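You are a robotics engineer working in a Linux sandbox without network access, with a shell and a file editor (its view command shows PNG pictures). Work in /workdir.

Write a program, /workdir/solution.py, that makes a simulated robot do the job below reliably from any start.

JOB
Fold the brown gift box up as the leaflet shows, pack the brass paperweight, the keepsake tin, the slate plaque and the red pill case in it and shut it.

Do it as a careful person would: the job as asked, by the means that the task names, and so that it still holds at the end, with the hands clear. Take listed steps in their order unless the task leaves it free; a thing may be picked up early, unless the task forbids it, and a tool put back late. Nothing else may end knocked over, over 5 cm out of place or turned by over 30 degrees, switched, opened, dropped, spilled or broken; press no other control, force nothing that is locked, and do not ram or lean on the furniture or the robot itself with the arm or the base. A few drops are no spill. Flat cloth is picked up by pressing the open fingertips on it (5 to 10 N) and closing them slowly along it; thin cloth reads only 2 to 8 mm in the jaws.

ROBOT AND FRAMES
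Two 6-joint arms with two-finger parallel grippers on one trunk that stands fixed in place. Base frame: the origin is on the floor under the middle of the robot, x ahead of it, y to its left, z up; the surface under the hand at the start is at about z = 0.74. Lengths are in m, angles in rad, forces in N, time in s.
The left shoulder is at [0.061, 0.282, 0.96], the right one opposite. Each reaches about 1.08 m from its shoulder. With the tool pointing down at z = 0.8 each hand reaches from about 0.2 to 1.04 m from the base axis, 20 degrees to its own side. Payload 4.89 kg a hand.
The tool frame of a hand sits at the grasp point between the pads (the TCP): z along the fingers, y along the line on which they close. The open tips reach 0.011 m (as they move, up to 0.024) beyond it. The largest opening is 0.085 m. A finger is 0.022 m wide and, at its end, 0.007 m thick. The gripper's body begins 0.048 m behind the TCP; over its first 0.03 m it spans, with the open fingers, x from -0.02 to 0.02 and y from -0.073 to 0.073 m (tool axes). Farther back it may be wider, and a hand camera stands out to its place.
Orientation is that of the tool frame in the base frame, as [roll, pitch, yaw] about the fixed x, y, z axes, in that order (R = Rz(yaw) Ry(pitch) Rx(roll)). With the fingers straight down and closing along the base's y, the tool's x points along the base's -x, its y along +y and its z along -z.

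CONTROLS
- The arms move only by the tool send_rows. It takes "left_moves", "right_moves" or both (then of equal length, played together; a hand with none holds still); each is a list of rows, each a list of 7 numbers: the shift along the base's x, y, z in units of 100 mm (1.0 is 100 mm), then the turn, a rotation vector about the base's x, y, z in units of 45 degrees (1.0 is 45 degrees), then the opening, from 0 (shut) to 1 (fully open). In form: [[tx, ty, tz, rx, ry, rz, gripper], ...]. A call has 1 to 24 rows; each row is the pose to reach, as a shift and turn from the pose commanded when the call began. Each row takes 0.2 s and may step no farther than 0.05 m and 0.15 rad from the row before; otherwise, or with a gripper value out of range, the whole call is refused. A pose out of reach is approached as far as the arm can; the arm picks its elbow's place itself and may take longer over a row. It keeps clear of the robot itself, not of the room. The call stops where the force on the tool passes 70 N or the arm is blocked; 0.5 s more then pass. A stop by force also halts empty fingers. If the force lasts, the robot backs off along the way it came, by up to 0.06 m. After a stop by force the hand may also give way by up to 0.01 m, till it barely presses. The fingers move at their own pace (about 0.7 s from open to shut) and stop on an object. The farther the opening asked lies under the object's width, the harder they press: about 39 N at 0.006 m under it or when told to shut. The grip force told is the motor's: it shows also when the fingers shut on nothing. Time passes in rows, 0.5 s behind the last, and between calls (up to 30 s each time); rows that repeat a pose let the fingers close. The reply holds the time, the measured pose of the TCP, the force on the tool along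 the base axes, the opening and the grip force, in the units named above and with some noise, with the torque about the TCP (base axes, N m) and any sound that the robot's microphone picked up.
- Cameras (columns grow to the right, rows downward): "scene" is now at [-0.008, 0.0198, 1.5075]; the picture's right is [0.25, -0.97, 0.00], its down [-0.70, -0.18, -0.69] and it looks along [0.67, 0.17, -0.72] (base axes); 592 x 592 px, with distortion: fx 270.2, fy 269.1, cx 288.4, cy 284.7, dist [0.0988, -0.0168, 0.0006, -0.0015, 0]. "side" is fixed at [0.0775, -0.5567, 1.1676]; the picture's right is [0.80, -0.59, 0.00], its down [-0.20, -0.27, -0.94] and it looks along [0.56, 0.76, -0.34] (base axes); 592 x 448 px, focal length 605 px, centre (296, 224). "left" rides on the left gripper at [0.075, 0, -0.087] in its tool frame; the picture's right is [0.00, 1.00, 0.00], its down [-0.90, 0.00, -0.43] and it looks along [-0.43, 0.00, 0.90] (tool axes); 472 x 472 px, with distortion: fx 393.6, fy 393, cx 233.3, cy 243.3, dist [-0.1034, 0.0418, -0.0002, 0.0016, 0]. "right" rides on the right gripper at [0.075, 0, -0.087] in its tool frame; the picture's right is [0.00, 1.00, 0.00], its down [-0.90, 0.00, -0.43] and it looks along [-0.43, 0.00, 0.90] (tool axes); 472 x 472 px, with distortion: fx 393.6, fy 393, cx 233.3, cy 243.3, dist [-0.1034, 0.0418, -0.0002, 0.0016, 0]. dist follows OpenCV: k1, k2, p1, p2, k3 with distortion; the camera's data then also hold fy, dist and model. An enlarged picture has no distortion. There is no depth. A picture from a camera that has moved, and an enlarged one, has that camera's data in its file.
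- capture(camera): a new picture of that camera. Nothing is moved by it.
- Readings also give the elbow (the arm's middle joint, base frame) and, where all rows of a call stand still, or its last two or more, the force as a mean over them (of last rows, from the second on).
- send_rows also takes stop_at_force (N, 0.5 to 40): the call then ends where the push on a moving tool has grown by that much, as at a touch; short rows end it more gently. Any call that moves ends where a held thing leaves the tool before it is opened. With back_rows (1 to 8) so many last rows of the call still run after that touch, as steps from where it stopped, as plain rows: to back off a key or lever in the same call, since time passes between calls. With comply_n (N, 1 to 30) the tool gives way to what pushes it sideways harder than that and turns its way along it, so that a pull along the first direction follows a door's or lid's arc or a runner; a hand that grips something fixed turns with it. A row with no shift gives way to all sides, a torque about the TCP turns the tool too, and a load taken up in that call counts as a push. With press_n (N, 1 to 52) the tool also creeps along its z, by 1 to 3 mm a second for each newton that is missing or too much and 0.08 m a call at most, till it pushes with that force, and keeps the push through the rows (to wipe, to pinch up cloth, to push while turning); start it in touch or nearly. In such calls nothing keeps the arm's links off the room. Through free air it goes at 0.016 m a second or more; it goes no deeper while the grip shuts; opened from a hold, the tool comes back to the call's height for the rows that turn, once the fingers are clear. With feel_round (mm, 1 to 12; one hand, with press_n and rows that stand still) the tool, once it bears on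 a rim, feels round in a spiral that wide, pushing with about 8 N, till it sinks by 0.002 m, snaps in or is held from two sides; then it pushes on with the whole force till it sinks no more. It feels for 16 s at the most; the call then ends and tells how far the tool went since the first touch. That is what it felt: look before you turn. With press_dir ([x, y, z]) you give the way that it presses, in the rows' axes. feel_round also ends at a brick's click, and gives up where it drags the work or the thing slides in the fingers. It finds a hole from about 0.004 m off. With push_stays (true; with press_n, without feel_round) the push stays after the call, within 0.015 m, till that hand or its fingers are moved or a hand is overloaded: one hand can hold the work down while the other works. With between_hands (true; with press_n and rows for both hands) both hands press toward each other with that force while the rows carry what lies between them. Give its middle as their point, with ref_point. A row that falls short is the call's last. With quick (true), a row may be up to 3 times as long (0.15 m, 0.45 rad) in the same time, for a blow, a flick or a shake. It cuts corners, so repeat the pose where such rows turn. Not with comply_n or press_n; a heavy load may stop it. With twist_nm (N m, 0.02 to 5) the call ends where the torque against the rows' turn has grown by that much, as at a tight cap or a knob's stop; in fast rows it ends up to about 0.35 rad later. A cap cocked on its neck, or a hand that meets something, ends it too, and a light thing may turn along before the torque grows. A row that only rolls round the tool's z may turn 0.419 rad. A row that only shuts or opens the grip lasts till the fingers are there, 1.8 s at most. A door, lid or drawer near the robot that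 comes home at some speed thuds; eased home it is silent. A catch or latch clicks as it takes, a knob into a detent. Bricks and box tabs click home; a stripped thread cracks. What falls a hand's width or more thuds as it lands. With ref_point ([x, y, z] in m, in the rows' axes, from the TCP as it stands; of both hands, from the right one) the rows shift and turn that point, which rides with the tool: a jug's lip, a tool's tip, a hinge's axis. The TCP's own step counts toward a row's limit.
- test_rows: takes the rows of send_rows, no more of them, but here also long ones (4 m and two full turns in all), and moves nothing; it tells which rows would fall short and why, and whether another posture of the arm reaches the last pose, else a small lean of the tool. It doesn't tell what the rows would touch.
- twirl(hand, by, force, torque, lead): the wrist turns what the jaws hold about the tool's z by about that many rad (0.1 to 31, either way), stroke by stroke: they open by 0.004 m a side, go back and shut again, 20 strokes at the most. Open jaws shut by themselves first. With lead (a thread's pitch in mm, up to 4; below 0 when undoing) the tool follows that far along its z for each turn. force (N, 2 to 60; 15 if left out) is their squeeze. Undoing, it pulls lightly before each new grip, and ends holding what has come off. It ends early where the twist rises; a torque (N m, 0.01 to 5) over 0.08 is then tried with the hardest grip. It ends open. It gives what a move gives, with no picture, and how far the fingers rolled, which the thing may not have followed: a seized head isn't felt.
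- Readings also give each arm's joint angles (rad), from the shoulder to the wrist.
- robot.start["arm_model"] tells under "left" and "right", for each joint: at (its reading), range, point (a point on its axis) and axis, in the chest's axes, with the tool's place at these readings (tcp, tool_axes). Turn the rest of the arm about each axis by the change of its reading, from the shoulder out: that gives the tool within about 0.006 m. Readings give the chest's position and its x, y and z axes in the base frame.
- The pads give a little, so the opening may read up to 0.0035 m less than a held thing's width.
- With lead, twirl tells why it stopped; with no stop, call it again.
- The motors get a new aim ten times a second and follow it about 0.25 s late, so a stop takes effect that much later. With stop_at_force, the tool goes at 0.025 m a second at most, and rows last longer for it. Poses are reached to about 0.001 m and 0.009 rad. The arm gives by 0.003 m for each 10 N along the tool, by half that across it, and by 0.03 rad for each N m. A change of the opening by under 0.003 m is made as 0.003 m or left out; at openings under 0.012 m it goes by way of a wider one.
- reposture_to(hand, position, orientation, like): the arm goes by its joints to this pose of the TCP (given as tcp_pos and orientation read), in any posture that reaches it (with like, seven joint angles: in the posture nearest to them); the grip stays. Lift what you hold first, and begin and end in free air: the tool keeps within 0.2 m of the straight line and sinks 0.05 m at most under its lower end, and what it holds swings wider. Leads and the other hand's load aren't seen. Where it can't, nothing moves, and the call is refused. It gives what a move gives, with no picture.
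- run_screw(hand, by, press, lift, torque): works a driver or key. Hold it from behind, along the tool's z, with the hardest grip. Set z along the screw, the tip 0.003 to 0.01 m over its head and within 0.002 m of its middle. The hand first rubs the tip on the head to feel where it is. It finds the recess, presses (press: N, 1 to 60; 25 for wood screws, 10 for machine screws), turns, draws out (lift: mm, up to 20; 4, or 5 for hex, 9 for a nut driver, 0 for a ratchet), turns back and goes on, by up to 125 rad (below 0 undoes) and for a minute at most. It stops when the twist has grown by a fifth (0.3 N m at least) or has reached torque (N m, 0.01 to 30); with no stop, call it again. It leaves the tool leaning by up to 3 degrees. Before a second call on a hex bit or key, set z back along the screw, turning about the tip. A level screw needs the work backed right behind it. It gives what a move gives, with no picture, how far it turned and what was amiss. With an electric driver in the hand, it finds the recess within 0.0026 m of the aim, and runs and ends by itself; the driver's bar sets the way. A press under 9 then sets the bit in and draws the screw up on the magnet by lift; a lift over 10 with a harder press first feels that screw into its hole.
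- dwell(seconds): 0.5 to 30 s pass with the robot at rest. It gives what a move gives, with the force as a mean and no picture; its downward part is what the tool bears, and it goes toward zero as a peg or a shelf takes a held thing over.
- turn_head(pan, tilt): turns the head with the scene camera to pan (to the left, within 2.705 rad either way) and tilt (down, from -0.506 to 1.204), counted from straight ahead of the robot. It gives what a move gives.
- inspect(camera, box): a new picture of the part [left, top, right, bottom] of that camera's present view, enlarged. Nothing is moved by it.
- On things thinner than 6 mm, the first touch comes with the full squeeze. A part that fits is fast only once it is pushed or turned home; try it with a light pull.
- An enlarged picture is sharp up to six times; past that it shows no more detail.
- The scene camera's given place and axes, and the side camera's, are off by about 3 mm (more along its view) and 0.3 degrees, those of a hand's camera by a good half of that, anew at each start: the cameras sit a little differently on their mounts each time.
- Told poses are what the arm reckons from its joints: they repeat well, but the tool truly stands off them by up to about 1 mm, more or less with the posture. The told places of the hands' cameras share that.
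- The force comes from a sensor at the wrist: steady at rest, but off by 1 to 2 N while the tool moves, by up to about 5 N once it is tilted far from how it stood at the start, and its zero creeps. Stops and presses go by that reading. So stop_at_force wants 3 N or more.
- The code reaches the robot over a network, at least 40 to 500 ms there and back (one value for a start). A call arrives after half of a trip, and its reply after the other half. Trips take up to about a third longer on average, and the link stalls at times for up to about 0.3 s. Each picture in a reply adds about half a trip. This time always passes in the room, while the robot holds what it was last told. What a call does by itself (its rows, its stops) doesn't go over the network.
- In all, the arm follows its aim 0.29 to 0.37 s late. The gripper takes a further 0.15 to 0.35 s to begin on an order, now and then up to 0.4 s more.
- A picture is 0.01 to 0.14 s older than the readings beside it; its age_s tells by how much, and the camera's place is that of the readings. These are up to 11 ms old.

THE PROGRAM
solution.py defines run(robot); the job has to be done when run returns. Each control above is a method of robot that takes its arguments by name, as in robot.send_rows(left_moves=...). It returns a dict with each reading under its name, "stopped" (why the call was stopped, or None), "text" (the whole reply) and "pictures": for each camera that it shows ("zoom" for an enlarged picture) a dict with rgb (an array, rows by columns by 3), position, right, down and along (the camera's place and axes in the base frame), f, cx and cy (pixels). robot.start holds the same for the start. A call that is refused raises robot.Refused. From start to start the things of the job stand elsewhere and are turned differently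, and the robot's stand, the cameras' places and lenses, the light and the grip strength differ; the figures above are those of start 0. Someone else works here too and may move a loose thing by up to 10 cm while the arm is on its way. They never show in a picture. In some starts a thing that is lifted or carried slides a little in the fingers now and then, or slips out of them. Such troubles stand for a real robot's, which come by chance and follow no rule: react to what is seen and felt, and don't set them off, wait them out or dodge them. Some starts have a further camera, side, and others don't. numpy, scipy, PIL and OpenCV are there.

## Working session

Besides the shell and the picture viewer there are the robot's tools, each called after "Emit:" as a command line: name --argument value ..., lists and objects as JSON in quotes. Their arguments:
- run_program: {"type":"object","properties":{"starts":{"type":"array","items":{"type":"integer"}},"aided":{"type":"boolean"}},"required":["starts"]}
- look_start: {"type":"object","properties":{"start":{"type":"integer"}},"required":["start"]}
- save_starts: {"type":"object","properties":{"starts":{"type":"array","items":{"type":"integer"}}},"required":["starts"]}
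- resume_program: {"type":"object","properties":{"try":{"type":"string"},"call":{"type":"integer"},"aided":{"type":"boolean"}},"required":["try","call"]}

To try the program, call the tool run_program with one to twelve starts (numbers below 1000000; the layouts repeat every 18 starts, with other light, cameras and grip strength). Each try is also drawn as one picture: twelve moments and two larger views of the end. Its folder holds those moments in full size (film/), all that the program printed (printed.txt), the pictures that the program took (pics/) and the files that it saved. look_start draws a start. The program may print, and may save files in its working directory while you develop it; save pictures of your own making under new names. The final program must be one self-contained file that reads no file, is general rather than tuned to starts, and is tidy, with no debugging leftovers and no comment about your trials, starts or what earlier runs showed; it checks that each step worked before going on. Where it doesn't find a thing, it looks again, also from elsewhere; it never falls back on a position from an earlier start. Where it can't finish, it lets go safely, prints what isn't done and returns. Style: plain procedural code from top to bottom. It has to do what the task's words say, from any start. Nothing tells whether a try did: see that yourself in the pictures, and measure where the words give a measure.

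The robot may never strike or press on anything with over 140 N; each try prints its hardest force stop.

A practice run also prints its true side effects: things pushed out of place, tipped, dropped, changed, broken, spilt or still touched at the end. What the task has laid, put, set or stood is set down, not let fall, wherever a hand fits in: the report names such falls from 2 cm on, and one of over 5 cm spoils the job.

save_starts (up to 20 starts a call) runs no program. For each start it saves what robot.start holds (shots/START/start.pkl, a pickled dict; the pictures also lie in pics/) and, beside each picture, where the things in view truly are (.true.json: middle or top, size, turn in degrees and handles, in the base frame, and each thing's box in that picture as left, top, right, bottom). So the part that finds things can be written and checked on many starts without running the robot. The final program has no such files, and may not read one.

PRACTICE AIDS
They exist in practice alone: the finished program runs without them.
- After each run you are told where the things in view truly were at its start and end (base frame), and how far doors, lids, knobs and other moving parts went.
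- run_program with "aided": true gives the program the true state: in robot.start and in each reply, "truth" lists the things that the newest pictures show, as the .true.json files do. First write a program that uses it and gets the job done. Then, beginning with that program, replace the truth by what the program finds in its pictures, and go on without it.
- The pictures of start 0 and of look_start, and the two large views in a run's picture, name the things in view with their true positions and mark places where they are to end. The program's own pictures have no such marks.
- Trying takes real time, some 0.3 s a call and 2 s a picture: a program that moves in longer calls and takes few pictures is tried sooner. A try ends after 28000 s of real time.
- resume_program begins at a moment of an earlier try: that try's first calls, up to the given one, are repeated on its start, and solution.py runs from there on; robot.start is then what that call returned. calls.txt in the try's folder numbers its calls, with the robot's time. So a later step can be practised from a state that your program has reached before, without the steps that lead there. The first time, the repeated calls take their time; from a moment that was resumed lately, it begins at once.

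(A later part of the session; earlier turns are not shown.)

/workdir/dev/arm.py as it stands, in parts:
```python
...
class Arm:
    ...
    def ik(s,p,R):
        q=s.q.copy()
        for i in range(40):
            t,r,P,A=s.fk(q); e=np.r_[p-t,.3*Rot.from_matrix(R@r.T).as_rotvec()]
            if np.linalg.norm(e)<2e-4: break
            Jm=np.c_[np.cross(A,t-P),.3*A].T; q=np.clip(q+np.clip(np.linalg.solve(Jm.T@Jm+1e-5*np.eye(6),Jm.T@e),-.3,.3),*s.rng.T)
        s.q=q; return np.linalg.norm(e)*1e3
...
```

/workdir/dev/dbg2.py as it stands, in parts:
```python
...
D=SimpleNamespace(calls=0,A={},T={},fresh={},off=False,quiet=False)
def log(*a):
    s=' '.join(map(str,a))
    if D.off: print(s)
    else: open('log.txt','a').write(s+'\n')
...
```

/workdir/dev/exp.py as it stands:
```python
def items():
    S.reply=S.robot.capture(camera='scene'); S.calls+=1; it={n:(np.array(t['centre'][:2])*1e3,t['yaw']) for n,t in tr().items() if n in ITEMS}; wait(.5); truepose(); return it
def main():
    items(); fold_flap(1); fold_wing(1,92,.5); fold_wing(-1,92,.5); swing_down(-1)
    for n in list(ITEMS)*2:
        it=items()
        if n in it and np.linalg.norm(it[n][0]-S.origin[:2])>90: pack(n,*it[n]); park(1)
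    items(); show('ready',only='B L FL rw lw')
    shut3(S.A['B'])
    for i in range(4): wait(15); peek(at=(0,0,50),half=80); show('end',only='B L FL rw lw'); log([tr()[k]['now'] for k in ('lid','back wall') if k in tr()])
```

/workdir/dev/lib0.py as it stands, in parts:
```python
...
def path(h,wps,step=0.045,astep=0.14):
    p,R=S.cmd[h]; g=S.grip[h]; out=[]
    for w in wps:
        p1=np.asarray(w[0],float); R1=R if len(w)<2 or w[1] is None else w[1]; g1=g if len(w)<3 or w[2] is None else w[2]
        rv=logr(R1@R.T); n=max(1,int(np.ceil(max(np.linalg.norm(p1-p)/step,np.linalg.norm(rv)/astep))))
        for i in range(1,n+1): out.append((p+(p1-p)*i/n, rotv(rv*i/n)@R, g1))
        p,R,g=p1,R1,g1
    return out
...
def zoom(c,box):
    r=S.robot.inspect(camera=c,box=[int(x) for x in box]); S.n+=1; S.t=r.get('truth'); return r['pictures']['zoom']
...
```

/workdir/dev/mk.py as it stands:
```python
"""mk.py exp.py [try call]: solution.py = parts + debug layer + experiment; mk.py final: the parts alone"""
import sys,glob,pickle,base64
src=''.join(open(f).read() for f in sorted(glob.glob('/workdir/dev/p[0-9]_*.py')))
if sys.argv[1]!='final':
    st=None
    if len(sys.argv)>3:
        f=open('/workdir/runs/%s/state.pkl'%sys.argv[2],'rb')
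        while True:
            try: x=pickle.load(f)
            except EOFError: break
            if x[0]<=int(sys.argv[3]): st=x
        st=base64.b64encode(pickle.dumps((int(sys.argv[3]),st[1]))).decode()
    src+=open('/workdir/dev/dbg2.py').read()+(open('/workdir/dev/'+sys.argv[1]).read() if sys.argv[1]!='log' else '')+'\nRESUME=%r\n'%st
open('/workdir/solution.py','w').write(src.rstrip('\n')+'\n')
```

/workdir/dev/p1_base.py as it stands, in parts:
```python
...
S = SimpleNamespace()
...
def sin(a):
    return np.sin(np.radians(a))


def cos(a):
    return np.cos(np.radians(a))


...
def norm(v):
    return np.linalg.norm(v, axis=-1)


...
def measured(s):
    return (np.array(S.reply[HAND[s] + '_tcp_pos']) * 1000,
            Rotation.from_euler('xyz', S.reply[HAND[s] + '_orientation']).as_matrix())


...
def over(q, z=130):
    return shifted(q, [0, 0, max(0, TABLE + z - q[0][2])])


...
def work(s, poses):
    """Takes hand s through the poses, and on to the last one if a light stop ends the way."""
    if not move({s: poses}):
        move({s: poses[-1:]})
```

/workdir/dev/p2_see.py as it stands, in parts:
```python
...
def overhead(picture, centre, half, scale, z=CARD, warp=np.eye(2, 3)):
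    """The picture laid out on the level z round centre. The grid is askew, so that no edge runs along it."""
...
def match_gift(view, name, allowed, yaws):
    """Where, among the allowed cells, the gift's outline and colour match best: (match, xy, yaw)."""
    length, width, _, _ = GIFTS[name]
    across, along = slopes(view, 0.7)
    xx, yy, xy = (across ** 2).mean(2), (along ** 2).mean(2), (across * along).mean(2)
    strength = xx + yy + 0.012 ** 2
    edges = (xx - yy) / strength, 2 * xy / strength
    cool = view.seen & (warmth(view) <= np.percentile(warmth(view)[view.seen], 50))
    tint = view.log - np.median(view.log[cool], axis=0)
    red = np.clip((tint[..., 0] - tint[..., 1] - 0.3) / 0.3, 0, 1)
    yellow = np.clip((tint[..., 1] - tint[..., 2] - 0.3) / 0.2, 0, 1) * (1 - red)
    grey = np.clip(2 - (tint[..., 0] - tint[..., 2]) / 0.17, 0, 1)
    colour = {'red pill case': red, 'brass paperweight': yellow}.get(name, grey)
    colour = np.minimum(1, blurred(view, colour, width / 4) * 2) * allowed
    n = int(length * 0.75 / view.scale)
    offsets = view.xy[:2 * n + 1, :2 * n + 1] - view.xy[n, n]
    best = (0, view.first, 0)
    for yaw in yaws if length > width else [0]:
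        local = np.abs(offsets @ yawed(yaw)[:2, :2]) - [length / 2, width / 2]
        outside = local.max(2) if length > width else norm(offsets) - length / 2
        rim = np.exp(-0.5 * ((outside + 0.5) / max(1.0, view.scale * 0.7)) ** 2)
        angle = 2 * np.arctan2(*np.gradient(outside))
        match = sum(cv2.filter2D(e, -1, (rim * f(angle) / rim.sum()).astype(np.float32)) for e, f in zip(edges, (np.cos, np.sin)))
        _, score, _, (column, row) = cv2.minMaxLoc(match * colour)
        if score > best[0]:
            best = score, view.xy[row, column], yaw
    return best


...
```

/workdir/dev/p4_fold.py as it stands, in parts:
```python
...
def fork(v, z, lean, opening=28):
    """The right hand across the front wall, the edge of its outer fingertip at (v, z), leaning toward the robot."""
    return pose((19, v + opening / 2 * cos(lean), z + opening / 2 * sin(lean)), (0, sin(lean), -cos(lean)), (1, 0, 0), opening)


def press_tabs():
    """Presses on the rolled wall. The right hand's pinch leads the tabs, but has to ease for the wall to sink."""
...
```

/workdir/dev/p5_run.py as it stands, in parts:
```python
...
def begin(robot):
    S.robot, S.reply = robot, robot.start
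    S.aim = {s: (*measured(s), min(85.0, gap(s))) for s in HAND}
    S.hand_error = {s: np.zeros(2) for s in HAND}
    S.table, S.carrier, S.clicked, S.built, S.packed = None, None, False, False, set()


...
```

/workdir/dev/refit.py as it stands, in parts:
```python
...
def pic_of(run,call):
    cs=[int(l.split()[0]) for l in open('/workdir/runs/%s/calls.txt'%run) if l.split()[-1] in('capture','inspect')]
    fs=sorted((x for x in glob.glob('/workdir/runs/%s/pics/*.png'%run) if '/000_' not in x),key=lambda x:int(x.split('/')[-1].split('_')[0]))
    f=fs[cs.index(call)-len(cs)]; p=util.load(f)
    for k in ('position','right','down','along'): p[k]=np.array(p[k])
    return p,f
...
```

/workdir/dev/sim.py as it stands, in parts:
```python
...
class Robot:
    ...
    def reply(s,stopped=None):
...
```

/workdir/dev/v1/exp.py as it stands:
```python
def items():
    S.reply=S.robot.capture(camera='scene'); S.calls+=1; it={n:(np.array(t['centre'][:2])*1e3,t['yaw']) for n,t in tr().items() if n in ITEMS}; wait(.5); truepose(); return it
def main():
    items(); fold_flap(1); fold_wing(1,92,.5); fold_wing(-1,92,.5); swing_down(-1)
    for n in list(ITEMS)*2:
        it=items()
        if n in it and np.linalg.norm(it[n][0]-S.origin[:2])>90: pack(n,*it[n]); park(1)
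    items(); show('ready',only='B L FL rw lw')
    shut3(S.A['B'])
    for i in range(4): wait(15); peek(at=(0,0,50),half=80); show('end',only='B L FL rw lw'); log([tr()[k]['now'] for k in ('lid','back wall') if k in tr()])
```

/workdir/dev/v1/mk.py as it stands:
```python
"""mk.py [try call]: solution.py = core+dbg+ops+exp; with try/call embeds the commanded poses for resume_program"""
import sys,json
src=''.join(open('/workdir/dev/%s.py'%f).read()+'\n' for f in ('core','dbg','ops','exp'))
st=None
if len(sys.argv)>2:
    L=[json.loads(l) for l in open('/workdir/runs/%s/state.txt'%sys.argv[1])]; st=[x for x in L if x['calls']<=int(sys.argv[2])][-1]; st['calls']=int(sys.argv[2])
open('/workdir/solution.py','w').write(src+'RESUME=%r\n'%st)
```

```bash
cd /workdir; cat runs/040_start9/log.txt | cut -c1-170; python3 - <<'E'
import glob,cv2,numpy as np
fs=sorted(glob.glob('runs/040_start9/pics/*zoom.png'))[-9:]
ims=[cv2.resize(cv2.imread(f),(400,400)) for f in fs]
cv2.imwrite('/tmp/a.png',np.vstack([np.hstack(ims[i:i+3]) for i in (0,3,6)]))
E
```

```text
#177 t381 run:8 F=37 I=68 RS=80 LS=80 rf=85 lf=84 rb=86 lb=84 @503,70,-89 L0,3,30 
#178 t383 run:9 F=84 I=80 rf=88 lf=88 L0,3,29 R1,-5,2 
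#180 t384 lock_a:1 T=3 I=86 g0/28 L0,3,29 R-0,-2,2 
   tcp [0.3 0.2 0.6] ff 0.5 tq [ 0.1 -0.  -0. ] [85.4, 2.7, 86.3]
#181 t385 lock_a:1 I=93 g0/28 L0,3,30 R-1,-3,1 
   tcp [0.2 0.2 0.6] ff 0.7 tq [ 0.2 -0.1 -0. ] [85.6, 4.0, 93.0]
#182 t386 lock_a:1 F=86 I=96 g0/28 L0,3,30 R1,-1,5 
   tcp [ 0.1 -0.2  1.4] ff 1.2 tq [ 0.1 -0.   0. ] [86.3, 4.1, 96.5]
#184 t388 lock_a:1 F=89 I=99 lf=93 g0/28 L0,3,29 R2,-0,8 
   tcp [-0.1  0.5  2.7] ff 1.5 tq [0.2 0.  0. ] [88.8, 4.2, 99.1]
#185 t389 lock_a:1 T=6 I=108 LS=82 lf=90 g0/28 L0,3,30 R0,-1,4 
   tcp [-0.   0.4  1.4] ff 0.9 tq [0.2 0.  0. ] [89.8, 5.5, 108.5]
#186 t390 lock_a:1 g0/28 L0,3,30 R-2,-0,6 
   tcp [-0.2  0.7  3.1] ff 0.6 tq [ 0.1 -0.1  0. ] [89.9, 6.6, 110.3]
#188 t391 lock_a:1 T=10 I=112 g0/29 L-0,3,30 R2,2,12 
   tcp [0.1 2.1 6.1] ff 2.0 tq [ 0.3 -0.   0. ] [89.8, 9.5, 112.0]
#190 t393 lock_a:1 T=16 I=115 RS=84 g0/30 L0,3,29 R2,1,18 
   tcp [-0.3  1.7  7.9] ff 5.3 tq [ 0.3 -0.1  0.1] [89.6, 16.1, 114.8]
#192 t395 lock_a:1 T=21 I=117 LS=84 g0/31 L0,3,29 R3,0,21 
   tcp [-0.1  1.9  9.9] ff 9.2 tq [ 0.2 -0.   0. ] [89.6, 21.3, 116.7]
#194 t397 lock_a:1 T=32 RS=86 g0/27 L-0,2,30 R-0,1,8 
   tcp [-0.2  1.3  5.2] ff 3.3 tq [-0.   0.   0.1] [89.6, 32.3, 117.5]
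#196 t398 lock_a:1 T=29 I=121 g0/28 L0,2,30 R-1,2,1 !!stopped in row 1 (right hand): the held thing left the tool; the commanded pose is now the 
#197 t400 lock_a:1 I=125 LS=87 g0/28 L0,3,30 R1,2,4 
   tcp [0.1 1.  1.9] ff 1.0 tq [0.2 0.  0. ] [90.3, 29.0, 124.7]
#199 t401 lock_a:1 g0/28 L0,2,30 R0,3,3 
   tcp [0.  0.5 1.2] ff 1.7 tq [0.2 0.  0.1] [90.4, 30.4, 125.4]
```

View /tmp/a.png

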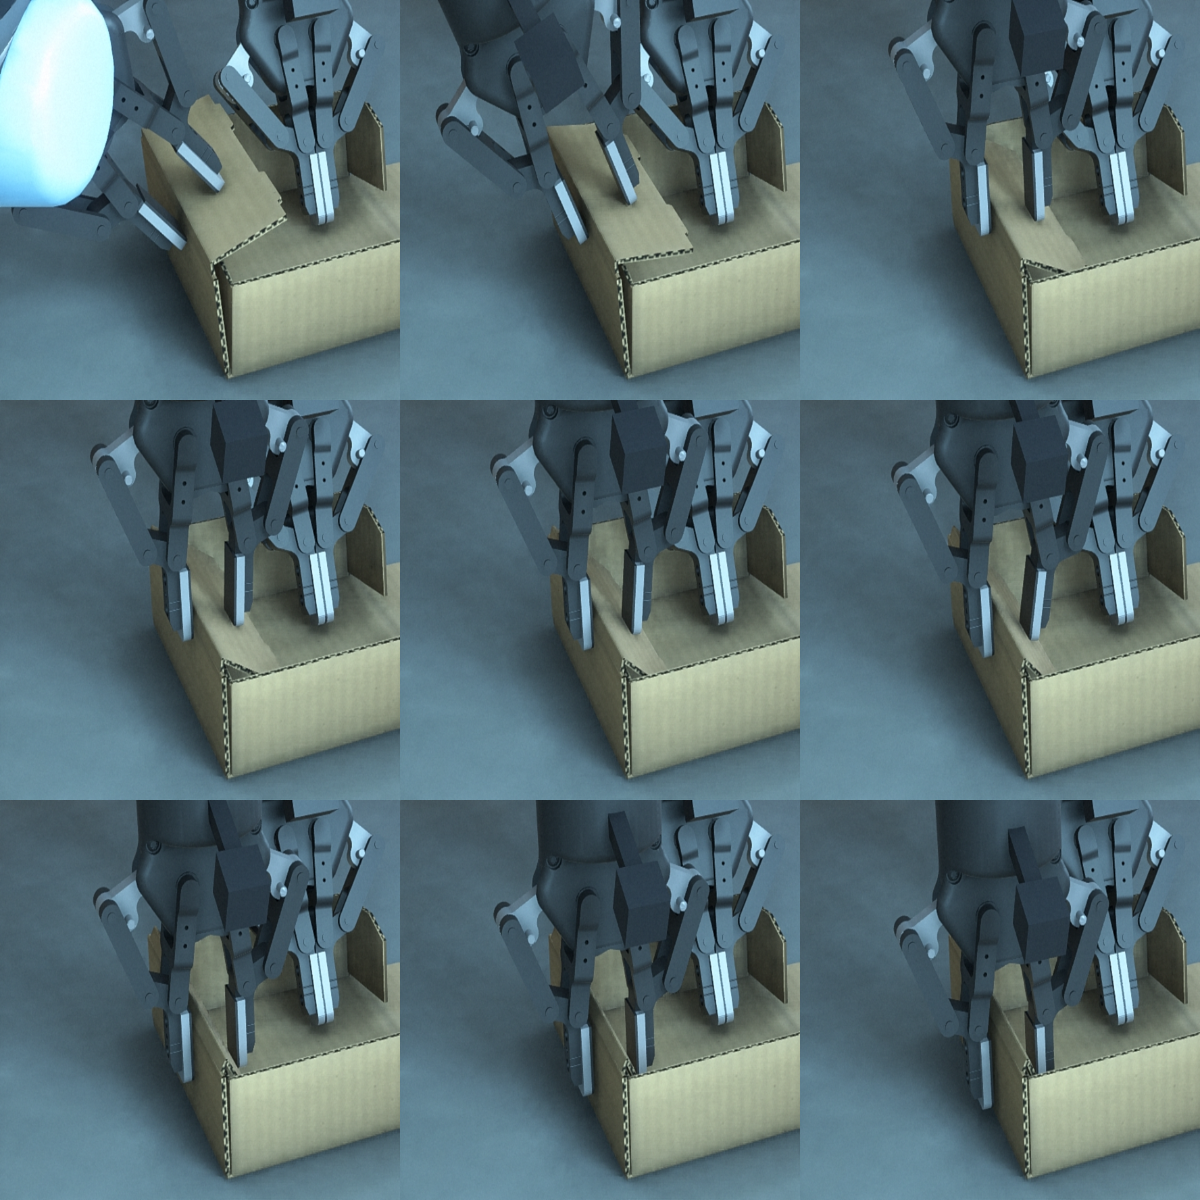

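```bash
cd /workdir; cat > dev/e20.py <<'E'
def run(robot):
    begin(robot)
    def lock_a(qs):
        work(1,qs); log('   tcp',S.axes.T@(measured(1)[0]-S.aim[1][0]),'ff',S.reply['right_finger_force'],[D.fresh[k]['now'] for k in ('front wall','wall top','inner wall')])
    work(1, [over(fork(-168, 40, 45, 36), 150), fork(-168, 40, 45, 36), fork(-148, 25, 45, 36)])
    lock_a([fork(-79.5 - 70 * cos(a), 55 * sin(a) - 10, 45, 36) for a in np.linspace(36, 90, 7)])
    lock_a([fork(-79.5, z, lean, 36) for z, lean in zip(np.linspace(42,44,6), np.linspace(38, 0, 6))])
    for opening, z, deeper in ((30,44,37),(24,37,29),(18,29,18),(13,18,7)):
        lock_a([fork(-79,z,0,opening)]*2)
        lock_a([fork(-79,h,0,opening) for h in np.linspace(z,deeper,3)[1:]])
    lock_a([fork(-73.3, 7, 0, 0)] * 2)
    press_tabs()
E
python3 dev/mk.py e20.py 039_start9 175
```

```text
(no output)
```

Emit:
resume_program --try "039_start9" --call 175 --aided true

```text
start 9: the program ran to its end; ended at 416 s after 22 calls; force stops 0; side effects: gift box front is still touched; gift box inner is still touched; picture: runs/041_start9/film.png
truly, at the start (base frame, m): brown gift box middle [0.552, 0.216, 0.741], turned 7.0 degrees; brass paperweight middle [0.733, -0.003, 0.748], turned -144.0 degrees; brown gift box inside top [0.552, 0.218, 0.743], turned 7.0 degrees; keepsake tin middle [0.593, -0.099, 0.749], turned 108.0 degrees; slate plaque middle [0.594, -0.221, 0.748], turned 30.0 degrees; red pill case middle [0.759, -0.108, 0.748], turned 26.0 degrees; brown gift box back wall middle [0.54, 0.318, 0.741], turned to -0.0 degrees (shut 90.0, open 0.0); brown gift box right side middle [0.664, 0.229, 0.741], turned to -0.0 degrees (shut 90.0, open 0.0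); brown gift box right back ear middle [0.652, 0.33, 0.741], turned to 0.0 degrees (shut 90.0, open 0.0); brown gift box left side middle [0.441, 0.204, 0.741], turned to -0.0 degrees (shut 90.0, open 0.0); brown gift box front wall middle [0.564, 0.115, 0.741], turned to -0.0 degrees (shut 90.0, open 0.0); brown gift box left back ear middle [0.429, 0.305, 0.741], turned to 0.0 degrees (shut 90.0, open 0.0); brown gift box right front ear middle [0.675, 0.128, 0.741], turned to -0.0 degrees (shut 90.0, open 0.0); brown gift box wall top middle [0.567, 0.086, 0.741], turned to -0.0 degrees (shut 90.0, open 0.0); brown gift box lid middle [0.529, 0.414, 0.741], turned to 0.0 degrees (shut 90.0, open 0.0); brown gift box left front ear middle [0.453, 0.102, 0.741], turned to -0.0 degrees (shut 90.0, open 0.0)
truly, at the end (base frame, m): brown gift box middle [0.503, 0.07, 0.742], turned -89.0 degrees; brass paperweight middle [0.81, -0.133, 0.748], turned -145.0 degrees; brown gift box inside top [0.505, 0.07, 0.743], turned -89.0 degrees; keepsake tin middle [0.517, -0.217, 0.749], turned 108.0 degrees; slate plaque middle [0.594, -0.221, 0.748], turned 30.0 degrees; red pill case middle [0.728, -0.182, 0.748], turned 26.0 degrees; brown gift box inner wall middle [0.433, 0.069, 0.768], turned to 93.2 degrees (shut 90.0, open 0.0); brown gift box front wall middle [0.426, 0.068, 0.767], turned to 89.7 degrees (shut 90.0, open 0.0); brown gift box wall top middle [0.43, 0.068, 0.793], turned to 87.3 degrees (shut 90.0, open 0.0); brown gift box right front ear middle [0.431, 0.011, 0.767], turned to 89.6 degrees (shut 90.0, open 0.0); brown gift box left front ear middle [0.428, 0.126, 0.768], turned to 89.6 degrees (shut 90.0, open 0.0); brown gift box right side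 middle [0.505, -0.017, 0.767], turned to 89.1 degrees (shut 90.0, open 0.0); brown gift box left side middle [0.501, 0.157, 0.767], turned to 89.1 degrees (shut 90.0, open 0.0); brown gift box right back ear middle [0.579, 0.013, 0.767], turned to 85.8 degrees (shut 90.0, open 0.0); brown gift box left back ear middle [0.578, 0.13, 0.767], turned to 84.5 degrees (shut 90.0, open 0.0); brown gift box back wall middle [0.605, 0.072, 0.742], turned to -0.0 degrees (shut 90.0, open 0.0)
truly, parts that move: brown gift box back wall turns from 90 (shut) to 0 (open) degrees: -0 at the start, -0.3 to -0 on the way, -0 at the end; brown gift box right side turns from 90 (shut) to 0 (open) degrees: -0 at the start, -0 to 89.1 on the way, 89.1 at the end; brown gift box right back ear turns from 90 (shut) to 0 (open) degrees: 0 at the start, 0 to 85.8 on the way, 85.8 at the end; brown gift box left side turns from 90 (shut) to 0 (open) degrees: -0 at the start, -0 to 89.1 on the way, 89.1 at the end; brown gift box front wall turns from 90 (shut) to 0 (open) degrees: -0 at the start, -0 to 90.5 on the way, 89.7 at the end; brown gift box left back ear turns from 90 (shut) to 0 (open) degrees: 0 at the start, 0 to 84.5 on the way, 84.5 at the end; brown gift box right front ear turns from 90 (shut) to 0 (open) degrees: -0 at the start, -0 to 90.5 on the way, 89.6 at the end; brown gift box wall top turns from 90 (shut) to 0 (open) degrees: -0 at the start, -0.3 to 87.3 on the way, 87.3 at the end
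```

```bash
cd /workdir; cat runs/041_start9/log.txt | cut -c1-170
```

```text
#176 t380 run:4 F=37 I=68 RS=80 LS=80 rf=85 lf=84 rb=86 lb=84 @503,70,-89 L1,3,30 
#177 t382 lock_a:1 F=84 I=74 rf=88 lf=88 g0/36 L0,3,29 R2,-4,1 
   tcp [ 0.4 -0.5  0.1] ff 1.2 [83.7, 1.6, 74.1]
#178 t385 lock_a:1 F=90 T=6 I=106 LS=82 lf=90 g0/36 L0,3,30 R1,-1,5 
   tcp [0.  1.1 2.9] ff 0.6 [90.1, 5.6, 106.2]
#179 t386 lock_a:1 I=109 g0/31 L0,3,30 R-1,2,3 
   tcp [-0.   2.2  2.4] ff 3.2 [89.8, 6.1, 108.8]
#180 t387 lock_a:1 T=8 g0/31 L0,3,30 R0,-2,3 !!stopped in row 2 (right hand): the held thing left the tool; the commanded pose is now the 
#181 t388 lock_a:1 I=113 RS=83 rf=90 g0/29 L-0,3,29 R2,-0,15 
   tcp [-0.1  1.3  5.6] ff 3.1 [90.5, 10.1, 113.0]
#182 t390 lock_a:1 T=12 I=116 g0/26 L0,3,30 !!stopped in row 2 (right hand): the held thing left the tool; the commanded pose is now the 
#183 t391 lock_a:1 LS=84 g0/26 L0,3,30 R1,4,7 
   tcp [-0.1  2.6  3.7] ff 5.7 [89.8, 11.2, 118.0]
#184 t393 lock_a:1 T=16 I=119 g0/25 L-0,3,30 R1,1,17 
   tcp [-0.5  1.9  7.8] ff 3.8 [89.8, 16.4, 119.2]
#185 t395 lock_a:1 T=24 I=121 RS=86 g0/22 L0,3,30 R1,6,10 
   tcp [-0.4  3.4  4.9] ff 15.6 [89.8, 24.5, 121.2]
#186 t397 lock_a:1 T=37 I=124 LS=87 g0/19 L0,2,30 R-2,2,8 
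   tcp [-0.8  2.1  4.2] ff 4.6 [90.4, 36.9, 123.8]
#187 t398 lock_a:1 T=47 g0/14 L1,2,30 R-3,4,2 
   tcp [-0.8  2.6  1.2] ff 5.1 [90.4, 47.3, 122.4]
#188 t400 lock_a:1 T=51 I=122 RS=88 g0/14 L0,2,30 !!stopped in row 2 (right hand): the held thing left the tool; the commanded pose is now the 
#189 t401 lock_a:1 g0/13 L0,2,30 R-0,3,3 
   tcp [-0.2  1.2  1.9] ff 1.7 [90.5, 52.5, 122.2]
#190 t403 lock_a:1 T=58 g0/9 L0,2,30 R0,1,3 
   tcp [-0.2  0.4  1.1] ff 20.8 [90.5, 58.2, 121.1]
#191 t405 press_tabs:3 L1,1,12 R1,1,3 
#192 t407 press:2 T=62 I=117 L-1,1,50 
#193 t408 press_tabs:6 T=84 I=97 LS=89 L-1,5,50 heard: click, click 
#194 t412 press_tabs:7 T=87 I=94 L-1,4,50 
#195 t413 press_tabs:8 L2,3,51 R0,-2,2 
#196 t414 press_tabs:9 L2,3,51 R1,-3,3 
#197 t416 press_tabs:12 R1,0,2 
```

```bash
cd /workdir; cat dev/arm.py | head -60; grep -h "gift#" runs/039*/log.txt runs/037*/log.txt | awk '{print $2,$3}' | sort | awk '{a[$1]=a[$1]" "$2} END{for(k in a) print k,a[k]}' | cut -c1-900
```

```text
"""offline arm kinematics + capsules (m)"""
import numpy as np,pickle
from scipy.spatial.transform import Rotation as Rot
M=pickle.load(open('/workdir/shots/2/start.pkl','rb'))['arm_model']; J=[0,1,3,4,5,6]
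def rot(a,t):
    K=np.array([[0,-a[2],a[1]],[a[2],0,-a[0]],[-a[1],a[0],0]]); return np.eye(3)+np.sin(t)*K+(1-np.cos(t))*K@K
class Arm:
    def __init__(s,h):
        m=M[h]; s.at=np.array(m['at'])[J]; s.P=np.array(m['point'])[J]+[0,0,.96]; s.A=np.array(m['axis'])[J]; s.A/=np.linalg.norm(s.A,axis=1)[:,None]
        s.tcp=np.array(m['tcp'])+[0,0,.96]; s.R=np.array(m['tool_axes']).T; s.rng=np.array(m['range'])[J]; s.q=s.at.copy()
    def fk(s,q):
        R=np.eye(3); t=np.zeros(3); P=[]; A=[]
        for p,a,d in zip(s.P,s.A,q-s.at):
            P.append(R@p+t); A.append(R@a); r=rot(a,d); t=t+R@(p-r@p); R=R@r
        return R@s.tcp+t,R@s.R,np.array(P),np.array(A)
    def ik(s,p,R):
        q=s.q.copy()
        for i in range(40):
            t,r,P,A=s.fk(q); e=np.r_[p-t,.3*Rot.from_matrix(R@r.T).as_rotvec()]
            if np.linalg.norm(e)<2e-4: break
            Jm=np.c_[np.cross(A,t-P),.3*A].T; q=np.clip(q+np.clip(np.linalg.solve(Jm.T@Jm+1e-5*np.eye(6),Jm.T@e),-.3,.3),*s.rng.T)
        s.q=q; return np.linalg.norm(e)*1e3
    def spheres(s):
        t,R,P,A=s.fk(s.q); z=R[:,2]; w=t-.242*z; d=(P[4]-P[3])/.127; e=(w-P[4])/.1; L=lambda a,b,r,n: np.c_[np.linspace(a,b,n),np.full(n,r)]
        return np.vstack([L(P[2],P[3],.047,10),L(P[3],P[3]+d*.06,.042,2),L(P[4]-e*.03,w,.042,5),L(w-z*.03,t-z*.11,.042,6)])
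def gap(a,b):
    A=a.spheres(); B=b.spheres(); D=np.linalg.norm(A[:,None,:3]-B[None,:,:3],axis=2)-A[:,3:]-B[:,3]; return D.min()*1e3
plaque  0.04 0.35 0.42 0.44 0.45 0.45 0.46 0.46 0.47 0.48 0.49 0.49 0.50 0.51 0.52 0.52 0.52 0.52 0.52 0.52 0.53 0.53 0.54 0.54 0.54 0.54 0.54 0.54 0.55 0.55 0.55 0.56 0.56 0.57 0.58 0.59 0.61 0.62 0.62 0.63 0.63 0.63 0.63 0.63 0.63 0.65 0.65 0.66 0.66 0.66 0.66 0.66 0.66 0.66 0.67 0.67 0.68 0.68 0.68 0.69 0.69 0.69 0.69 0.71 0.71 0.71 0.71 0.72 0.72 0.72 0.73 0.73 0.73 0.74 0.74 0.74 0.74 0.74 0.74 0.75 0.75 0.75 0.75 0.75 0.77 0.78 0.78 0.78 0.79 0.79 0.79 0.81 0.82 0.82 0.85 0.85 0.85 0.86
tin  0.29 0.30 0.30 0.30 0.31 0.31 0.32 0.32 0.34 0.35 0.36 0.36 0.36 0.36 0.38 0.40 0.41 0.41 0.44 0.46 0.46 0.46 0.46 0.48 0.48 0.48 0.51 0.53 0.53 0.54 0.55 0.90 0.91 0.91 0.92 0.92 0.92 0.93 0.93 0.93 0.93 0.93 0.93 0.93 0.93 0.94 0.94 0.94 0.94 0.94 0.94 0.94 0.94 0.94 0.94 0.94 0.94 0.94 0.94 0.94 0.95 0.95 0.95 0.95 0.95 0.95 0.95 0.95 0.95 0.95 0.95 0.95 0.95 0.95 0.95 0.95 0.95 0.95 0.95 0.95 0.95 0.95 0.96 0.96 0.96 0.96 0.96 0.96 0.96 0.96 0.96 0.96 0.96 0.96 0.96 0.96 0.96 0.96 0.96 0.96 0.96 0.96 0.96 0.97 0.97 0.97
paperweight  0.88 0.88 0.89 0.89 0.89 0.89 0.90 0.90 0.90 0.90 0.90 0.90 0.90 0.91 0.91 0.91 0.91 0.91 0.91 0.91 0.91 0.91 0.91 0.91 0.91 0.91 0.91 0.91 0.91 0.91 0.91 0.91 0.91 0.91 0.91 0.92 0.92 0.92 0.92 0.92 0.92 0.92 0.92 0.92 0.92 0.92 0.92 0.92 0.93 0.93 0.93 0.93 0.93 0.93 0.93 0.93 0.93 0.93 0.93 0.93 0.93 0.93 0.93 0.93 0.93 0.93 0.94 0.94 0.94 0.94 0.94 0.94 0.94 0.94 0.94 0.94 0.94 0.94 0.94 0.94 0.94 0.94 0.94 0.94 0.94 0.94 0.94 0.94 0.94 0.95 0.95
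case  0.82 0.82 0.82 0.82 0.82 0.82 0.82 0.82 0.82 0.83 0.83 0.83 0.83 0.83 0.83 0.83 0.83 0.83 0.83 0.83 0.83 0.83 0.83 0.83 0.83 0.83 0.83 0.83 0.84 0.84 0.84 0.84 0.84 0.84 0.84 0.84 0.84 0.84 0.84 0.85 0.85 0.85 0.85 0.85 0.85 0.85 0.85 0.85 0.85 0.85 0.85 0.85 0.85 0.85 0.85 0.85 0.85 0.85 0.86 0.86 0.86 0.86 0.86 0.86 0.86 0.86 0.86 0.87 0.87 0.87 0.87 0.87 0.87 0.87 0.87 0.88 0.88 0.88 0.88 0.88 0.88 0.88 0.88 0.89 0.89 0.89
```

```bash
cd /workdir/runs; for s in 11 16; do echo "--- $s"; sed -n '/== lower_body/,$p' 039_start$s/log.txt | grep -vE "release|pick_up:(16|17)" | cut -c1-130; done
```

```text
--- 11
== lower_body  #323
#324 t650 park:5 
#325 t653 lower_body:6 tilt28 
#326 t658 lower_body:7 tilt0 
#327 t660 park:5 
  fit#328 464.0,60.5,-90.2 moved [1.5 0.5 0. ] a=0.87 err [ 0.8 -1.7] -0.2 B=36(None) B=0(None)
== pack  #328
#329 t664 stand_back:2 
  gift#330 plaque 0.52 [ 832. -159.] err [-1.4  2.3] 2.0 z8
  gift#330 tin 0.96 [874. -89.] err [-1.1  2.1] -0.0 z9
  gift#330 paperweight 0.91 [ 456. -206.] err [0.4 0.6] -0.0 z8
  gift#330 case 0.85 [ 742. -159.] err [-1.5  1.6] 3.0 z8
  fit#331 463.5,60.5,-90.2 moved [-0.5  0.   0. ] a=0.86 err [ 0.8 -2.5] -0.2 B=36(None)
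#332 t668 pick_up:7 g85/58 
  gift#333 paperweight 0.94 [ 457. -208.] err [ 0.8 -0.8] -0.0 z8
#336 t674 pick_up:19 g85/42 
#337 t676 carry:4 g85/42 
  fit#338 464.0,60.2,-90.2 moved [ 0.5 -0.2  0. ] a=0.86 err [ 1.1 -1.6] 0.2 B=37(35.2)
#339 t679 carry:4 g85/42 
#340 t681 set_down:5 !!stopped in row 1 (right hand): the force on the tool changed by as much as was asked; the  
#343 t688 pick_up:7 g85/66 
  gift#344 tin 0.94 [876. -92.] err [ 1.2 -0.8] -0.0 z9
#347 t693 pick_up:19 g85/49 
#348 t696 carry:4 g85/49 
  fit#349 463.5,60.5,-90.2 moved [-0.5  0.2  0. ] a=0.87 err [ 0.9 -2.1] 0.2 B=36(35.2)
#350 t700 carry:4 g85/49 
#351 t702 set_down:5 !!stopped in row 1 (right hand): the force on the tool changed by as much as was asked; the  
#354 t710 pick_up:7 g85/66 
  gift#355 plaque 0.67 [ 834. -160.] err [0.6 0.7] 0.0 z8
#358 t715 pick_up:19 g85/50 
#359 t718 carry:4 g85/50 
  fit#360 463.5,60.5,-90.2 moved [0. 0. 0.] a=0.86 err [ 0.9 -2.1] 0.2 B=36(35.2)
#361 t721 carry:4 g85/50 
#362 t723 set_down:5 !!stopped in row 1 (right hand): the force on the tool changed by as much as was asked; the  
#365 t730 pick_up:7 g85/82 
  gift#366 case 0.87 [ 745. -161.] err [ 2.  -0.3] 1.0 z8
#369 t735 pick_up:19 g85/66 
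#370 t738 carry:4 g85/66 
  fit#371 463.5,60.5,-90.2 moved [0. 0. 0.] a=0.86 err [ 0.9 -2.1] 0.2 B=36(35.2)
#372 t740 carry:4 g85/66 
#373 t742 set_down:5 !!stopped in row 1 (right hand): the force on the tool changed by as much as was asked; the  
#376 t749 stand_back:2 
  gift#377 plaque 0.85 [467. 110.] err [ 0.9 -1.4] 0.0 z11
  gift#377 tin 0.93 [444.  59.] err [ 3.8 -1.9] 0.0 z12
  gift#377 paperweight 0.89 [497.  60.] err [ 3.  -0.7] 0.0 z11
  gift#377 case 0.84 [467.  11.] err [ 0.9 -0.1] 0.0 z11
  fit#378 463.5,60.5,-90.2 moved [0. 0. 0.] a=0.86 err [ 0.8 -2.5] -0.2 B=36(None)
== shut  #378
#379 t754 guide_lid:4 
#380 t756 guide_lid:5 B=44 rw=94 lw=94 L-6,0,0 R5,-1,1 
#381 t758 guide_lid:7 rb=90 lb=90 L=21 @460,61,-90 L-4,-0,1 R4,-0,1 
#382 t760 guide_lid:8 L=68 L-4,-2,3 R3,-1,2 
#383 t762 guide_lid:10 rw=88 lw=88 @461,56,-90 
#384 t763 guide_lid:11 R-0,-1,4 
#385 t764 guide_lid:12 R1,-0,3 
#386 t766 shut:6 L=92 R-0,-2,4 
#387 t777 shut:7 R-0,-1,2 
#388 t778 shut:8 
#389 t780 shut:9 B=90 
#390 t784 shut:10 
  fit#391 461.0,52.8,-90.2 moved [-2.5 -7.8  0. ] a=0.73 err [3.1 0.5] -0.0 L=84(92.0) B=96(90.5)
#392 t787 park:5 
#393 t788 let_go:5 
#394 t789 let_go:6 
#395 t790 park:5 
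--- 16
== lower_body  #268
#269 t533 park:5 
#270 t537 lower_body:6 
#271 t541 lower_body:7 tilt0 
#272 t545 park:5 
  fit#273 467.0,60.8,-90.1 moved [-1.  0.  0.] a=0.89 err [-0.4 -0.3] -0.1 B=35(None) B=1(None)
== pack  #273
#274 t548 stand_back:2 
  gift#275 paperweight 0.95 [ 706. -140.] err [0.6 1.7] -0.0 z8
  gift#275 case 0.84 [ 648. -203.] err [0.8 1.9] 4.0 z8
  gift#275 plaque 0.56 [ 768. -148.] err [-12.9   6. ] 1.0 z8
  gift#275 tin 0.55 [ 388. -184.] err [1.6 3. ] 0.0 z9
  fit#276 467.0,60.8,-90.1 moved [0. 0. 0.] a=0.89 err [-0.5 -0.5] -0.1 B=35(None)
#277 t553 pick_up:7 g85/58 
  gift#278 paperweight 0.95 [ 705. -144.] err [-0.4 -2.3] -0.0 z8
#281 t558 pick_up:19 g85/41 
#282 t560 carry:4 g85/41 
  fit#283 467.0,60.8,-90.1 moved [0. 0. 0.] a=0.89 err [-0.4 -0.4] 0.2 B=35(34.9)
#284 t563 carry:4 g85/41 
#285 t564 set_down:5 !!stopped in row 1 (right hand): the force on the tool changed by as much as was asked; the  
#288 t570 pick_up:7 g85/66 
  gift#289 tin 0.93 [ 388. -189.] err [ 2.4 -1.9] 0.0 z9
#292 t576 pick_up:19 g85/49 
#293 t577 carry:4 g85/49 
  fit#294 467.0,60.8,-90.1 moved [0. 0. 0.] a=0.89 err [-0.4 -0.4] 0.2 B=35(34.9)
#295 t581 carry:4 g85/49 
#296 t582 set_down:5 !!stopped in row 1 (right hand): the force on the tool changed by as much as was asked; the  
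#299 t590 pick_up:7 g85/66 
#300 t592 pick_up:7 g85/66 
  gift#301 plaque 0.59 [ 783. -153.] err [1.8 1. ] -1.0 z8
#304 t597 pick_up:19 g85/50 
#305 t600 carry:4 g85/50 
  fit#306 466.0,60.8,-90.1 moved [-1.  0.  0.] a=0.89 err [-0.4 -1.4] 0.2 B=35(34.9)
#307 t603 carry:4 g85/50 
#308 t605 set_down:5 !!stopped in row 1 (right hand): the force on the tool changed by as much as was asked; the  
#311 t611 pick_up:7 g85/82 
  gift#312 case 0.87 [ 651. -206.] err [ 3.8 -0.9] 0.0 z8
#315 t616 pick_up:19 g85/66 R-0,0,3 
#316 t618 carry:4 g85/66 
  fit#317 467.0,60.8,-90.1 moved [1. 0. 0.] a=0.89 err [-0.4 -0.4] 0.2 B=35(34.9)
#318 t621 carry:4 g85/66 
#319 t622 set_down:5 !!stopped in row 1 (right hand): the force on the tool changed by as much as was asked; the  
#322 t629 stand_back:2 
  gift#323 paperweight 0.94 [501.  60.] err [2.5 0.7] -0.0 z11
  gift#323 case 0.86 [472.  12.] err [3.5 0.3] 0.0 z11
  gift#323 plaque 0.86 [471. 111.] err [3.5 1. ] 0.0 z11
  gift#323 tin 0.97 [446.  62.] err [4.4 0.5] 0.0 z12
  fit#324 467.0,60.5,-90.1 moved [ 0.  -0.2  0. ] a=0.89 err [-0.2 -0.5] -0.1 B=36(None)
== shut  #324
#325 t634 guide_lid:4 R-2,2,-0 
#326 t636 guide_lid:5 B=44 rw=93 lw=92 L-5,0,0 R4,3,-1 
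#327 t638 guide_lid:7 rb=90 lb=90 L=21 @462,60,-90 L-4,1,0 R2,2,0 
#328 t640 guide_lid:8 L=69 lw=94 L-3,-0,2 R2,2,0 
#329 t642 guide_lid:10 rw=87 lw=88 @462,56,-90 
#330 t643 guide_lid:11 
#331 t644 guide_lid:12 
#332 t646 shut:6 L=91 R-2,1,3 
#333 t656 shut:7 R-1,2,2 
#334 t658 shut:8 
#335 t659 shut:9 B=90 R-2,3,-0 
#336 t664 shut:10 R-1,2,0 
  fit#337 463.5,51.0,-90.3 moved [-3.5 -9.5 -0.2] a=0.73 err [5.4 1.9] -0.6 L=84(92.1) B=96(90.5)
#338 t666 park:5 
#339 t667 let_go:5 
#340 t668 let_go:6 
#341 t670 park:5 
```

```bash
cd /workdir; cat > /tmp/g.py <<'E'
import sys,re; sys.argv=['x']; __name__='x'
exec(open('/workdir/dev/refit.py').read())
rows=[]
for f in sorted(glob.glob('/workdir/runs/039*/log.txt')):
    run=f.split('/')[-2]
    for l in open(f):
        m=re.match(r'\s+gift#(\d+) (\w+) ([\d.]+) \[\s*(-?[\d.]+)\s+(-?[\d.]+)\s*\] err \[\s*(-?[\d.]+)\s+(-?[\d.]+)\s*\]',l)
        if m and float(m[3])<0.6: rows.append((run,int(m[1]),m[2],float(m[3]),np.array([float(m[4]),float(m[5])]),np.array([float(m[6]),float(m[7])])))
seen=set(); ims=[]
for run,call,name,sc,xy,err in rows:
    key=(run,name,tuple(np.round((xy-err)/20)))
    if key in seen: continue
    seen.add(key)
    try: p,f=pic_of(run,call)
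    except ValueError: continue
    v=overhead(p,xy-err,70,0.7,17)
    im=v.rgb.astype(np.uint8)[::-1,:,::-1].copy()
    cv2.putText(im,'%s %d %s %.2f'%(run[9:],call,name[:4],sc),(2,12),0,0.4,(0,255,255))
    cv2.putText(im,'%s %s e%.0f'%(f[-8:-4],(xy-err).round(),norm(err)),(2,195),0,0.4,(0,255,255))
    ims.append(im)
ims+=[np.zeros_like(ims[0])]*(-len(ims)%6)
cv2.imwrite('/tmp/a.png',np.vstack([np.hstack(ims[i:i+6]) for i in range(0,len(ims),6)]))
E
python3 /tmp/g.py
```

```text
(no output)
```

View /tmp/a.png

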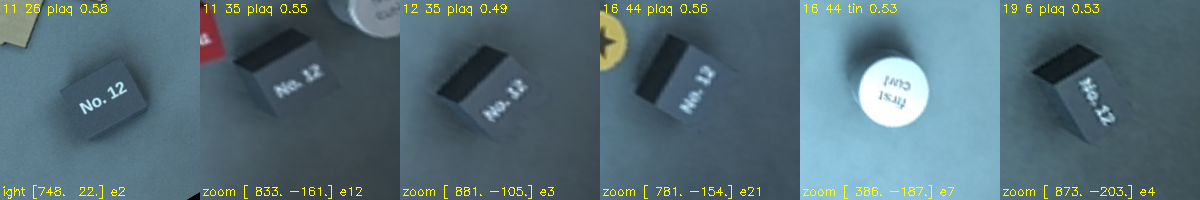

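```bash
cd /workdir; python3 - <<'E'
import re
p='dev/p2_see.py'; s=open(p).read()
s=s.replace("""    grey = np.clip(2 - (tint[..., 0] - tint[..., 2]) / 0.17, 0, 1)
""","""    grey = np.maximum(np.clip(2 - (tint[..., 0] - tint[..., 2]) / 0.17, 0, 1), view.rgb.min(2) > 215)
""")
s=s.replace("""    n = int(length * 0.75 / view.scale)
""","""    strokes = cv2.morphologyEx(view.log.mean(2), cv2.MORPH_TOPHAT, np.ones((int(5 / view.scale) * 2 + 1,) * 2))
    lettering = np.clip(strokes / 0.35 - 0.4, 0, 1)
    n = int(length * 0.75 / view.scale)
""")
s=s.replace("""        _, score, _, (column, row) = cv2.minMaxLoc(match * colour)
""","""        if name == 'slate plaque':
            line = np.all(local < [-7, -14], axis=2)
            margin = (outside < -3) & ~line
            pattern = (line / line.sum() - margin / margin.sum()).astype(np.float32)
            match = 0.6 * match + 0.4 * np.clip(cv2.filter2D(lettering, -1, pattern) / 0.45, 0, 1)
        _, score, _, (column, row) = cv2.minMaxLoc(match * colour)
""")
s=s.replace("Where, among the allowed cells, the gift's outline and colour match best","Where, among the allowed cells, the gift's outline, colour and lettering match best")
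open(p,'w').write(s)
E
cat > /tmp/g2.py <<'E'
import sys,re; sys.argv=['x']; __name__='x'
exec(open('/workdir/dev/refit.py').read())
from multiprocessing import Pool
rows=[];seen=set()
for f in sorted(glob.glob('/workdir/runs/03[679]*/log.txt')):
    run=f.split('/')[-2]
    for l in open(f):
        m=re.match(r'\s+gift#(\d+) (\w+) ([\d.]+) \[\s*(-?[\d.]+)\s+(-?[\d.]+)\s*\] err \[\s*(-?[\d.]+)\s+(-?[\d.]+)\s*\] (\S+)',l)
        if m and (m[2]=='plaque' or m[2]=='tin' and float(m[3])<.8):
            xy=np.array([float(m[4]),float(m[5])]); err=np.array([float(m[6]),float(m[7])])
            try: p,fn=pic_of(run,int(m[1]))
            except ValueError: continue
            key=(run,m[2],fn[-8:],tuple(np.round((xy-err)/20)))
            if key not in seen: seen.add(key); rows.append((run,int(m[1]),m[2],float(m[3]),xy-err,norm(err)))
def job(r):
    run,call,name,sc,t,e=r; p,fn=pic_of(run,call); full={'plaque':'slate plaque','tin':'keepsake tin'}[name]
    if 'zoom' in fn: v=overhead(p,np.array([620.,0]),420,1.6,17); yaws=range(0,180,6)
    else: v=overhead(p,t,110,0.7,17); yaws=range(0,180,3)
    ok=v.seen&(v.xy[...,0]>310)&(v.xy[...,1]>-280)
    a=match_gift(v,full,ok&(norm(v.xy-t)<30),yaws); b=match_gift(v,full,ok&(norm(v.xy-t)>40),yaws)
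    return '%s %d %s %s old %.2f e%.0f new %.2f e%.1f false %.2f'%(run[1:3]+run[9:],call,name,fn[-8:-4],sc,e,a[0],norm(a[1]-t),b[0])
cv2.setNumThreads(1)
with Pool(8) as P: out=P.map(job,rows)
print('\n'.join(sorted(out,key=lambda x:x.split()[2:4]+[x.split()[8]])))
E
nproc; time python3 /tmp/g2.py
python3 - <<'E'
import sys; sys.path.insert(0,'/workdir/dev')
from arm import *
for z in (.765,.80,.87,.94,1.0,1.08):
    a=Arm('right')
    for d in np.arange(.7,1,.004):
        e=a.ik(np.array([.06+d*.95,-.42+d*.312,z]),np.array([[0,-1,0],[-1,0,0],[0,0,-1.]]))
        if e>.5: print(z,round(d,3)); break
E
```

```text
2
0.765 0.928
0.8 0.924
0.87 0.916
0.94 0.9
1.0 0.88
1.08 0.844Traceback (most recent call last):
  File "/tmp/g2.py", line 23, in <module>
    with Pool(8) as P: out=P.map(job,rows)
                           ~~~~~^^^^^^^^^^
    return self._map_async(func, iterable, mapstar, chunksize).get()
           ~~~~~~~~~~~~~~~~~~~~~~~~~~~~~~~~~~~~~~~~~~~~~~~~~~~~~~~^^
    raise self._value
    put(task)
    ~~~^^^^^^
    self._send_bytes(_ForkingPickler.dumps(obj))
                     ~~~~~~~~~~~~~~~~~~~~~^^^^^
    cls(buf, protocol).dump(obj)
    ~~~~~~~~~~~~~~~~~~~~~~~^^^^^
_pickle.PicklingError: Can't pickle <function job at 0x7fc9b4d97740>: import of module 'x' failed

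real	0m2.583s
user	0m2.411s
sys	0m0.191s
```

```bash
cd /workdir; sed -i 's/^with Pool(8) as P: out=P.map(job,rows)/out=list(map(job,rows))/' /tmp/g2.py; time python3 /tmp/g2.py
```

```text
Traceback (most recent call last):
  File "/tmp/g2.py", line 23, in <module>
    out=list(map(job,rows))
  File "/tmp/g2.py", line 20, in job
    a=match_gift(v,full,ok&(norm(v.xy-t)<30),yaws); b=match_gift(v,full,ok&(norm(v.xy-t)>40),yaws)
  File "/workdir/dev/p2_see.py", line 171, in match_gift
    cool = view.seen & (warmth(view) <= np.percentile(warmth(view)[view.seen], 50))
                                        ~~~~~~~~~~~~~^^^^^^^^^^^^^^^^^^^^^^^^^^^^^
IndexError: index -1 is out of bounds for axis 0 with size 0

real	0m44.379s
user	0m43.603s
sys	0m0.403s
```

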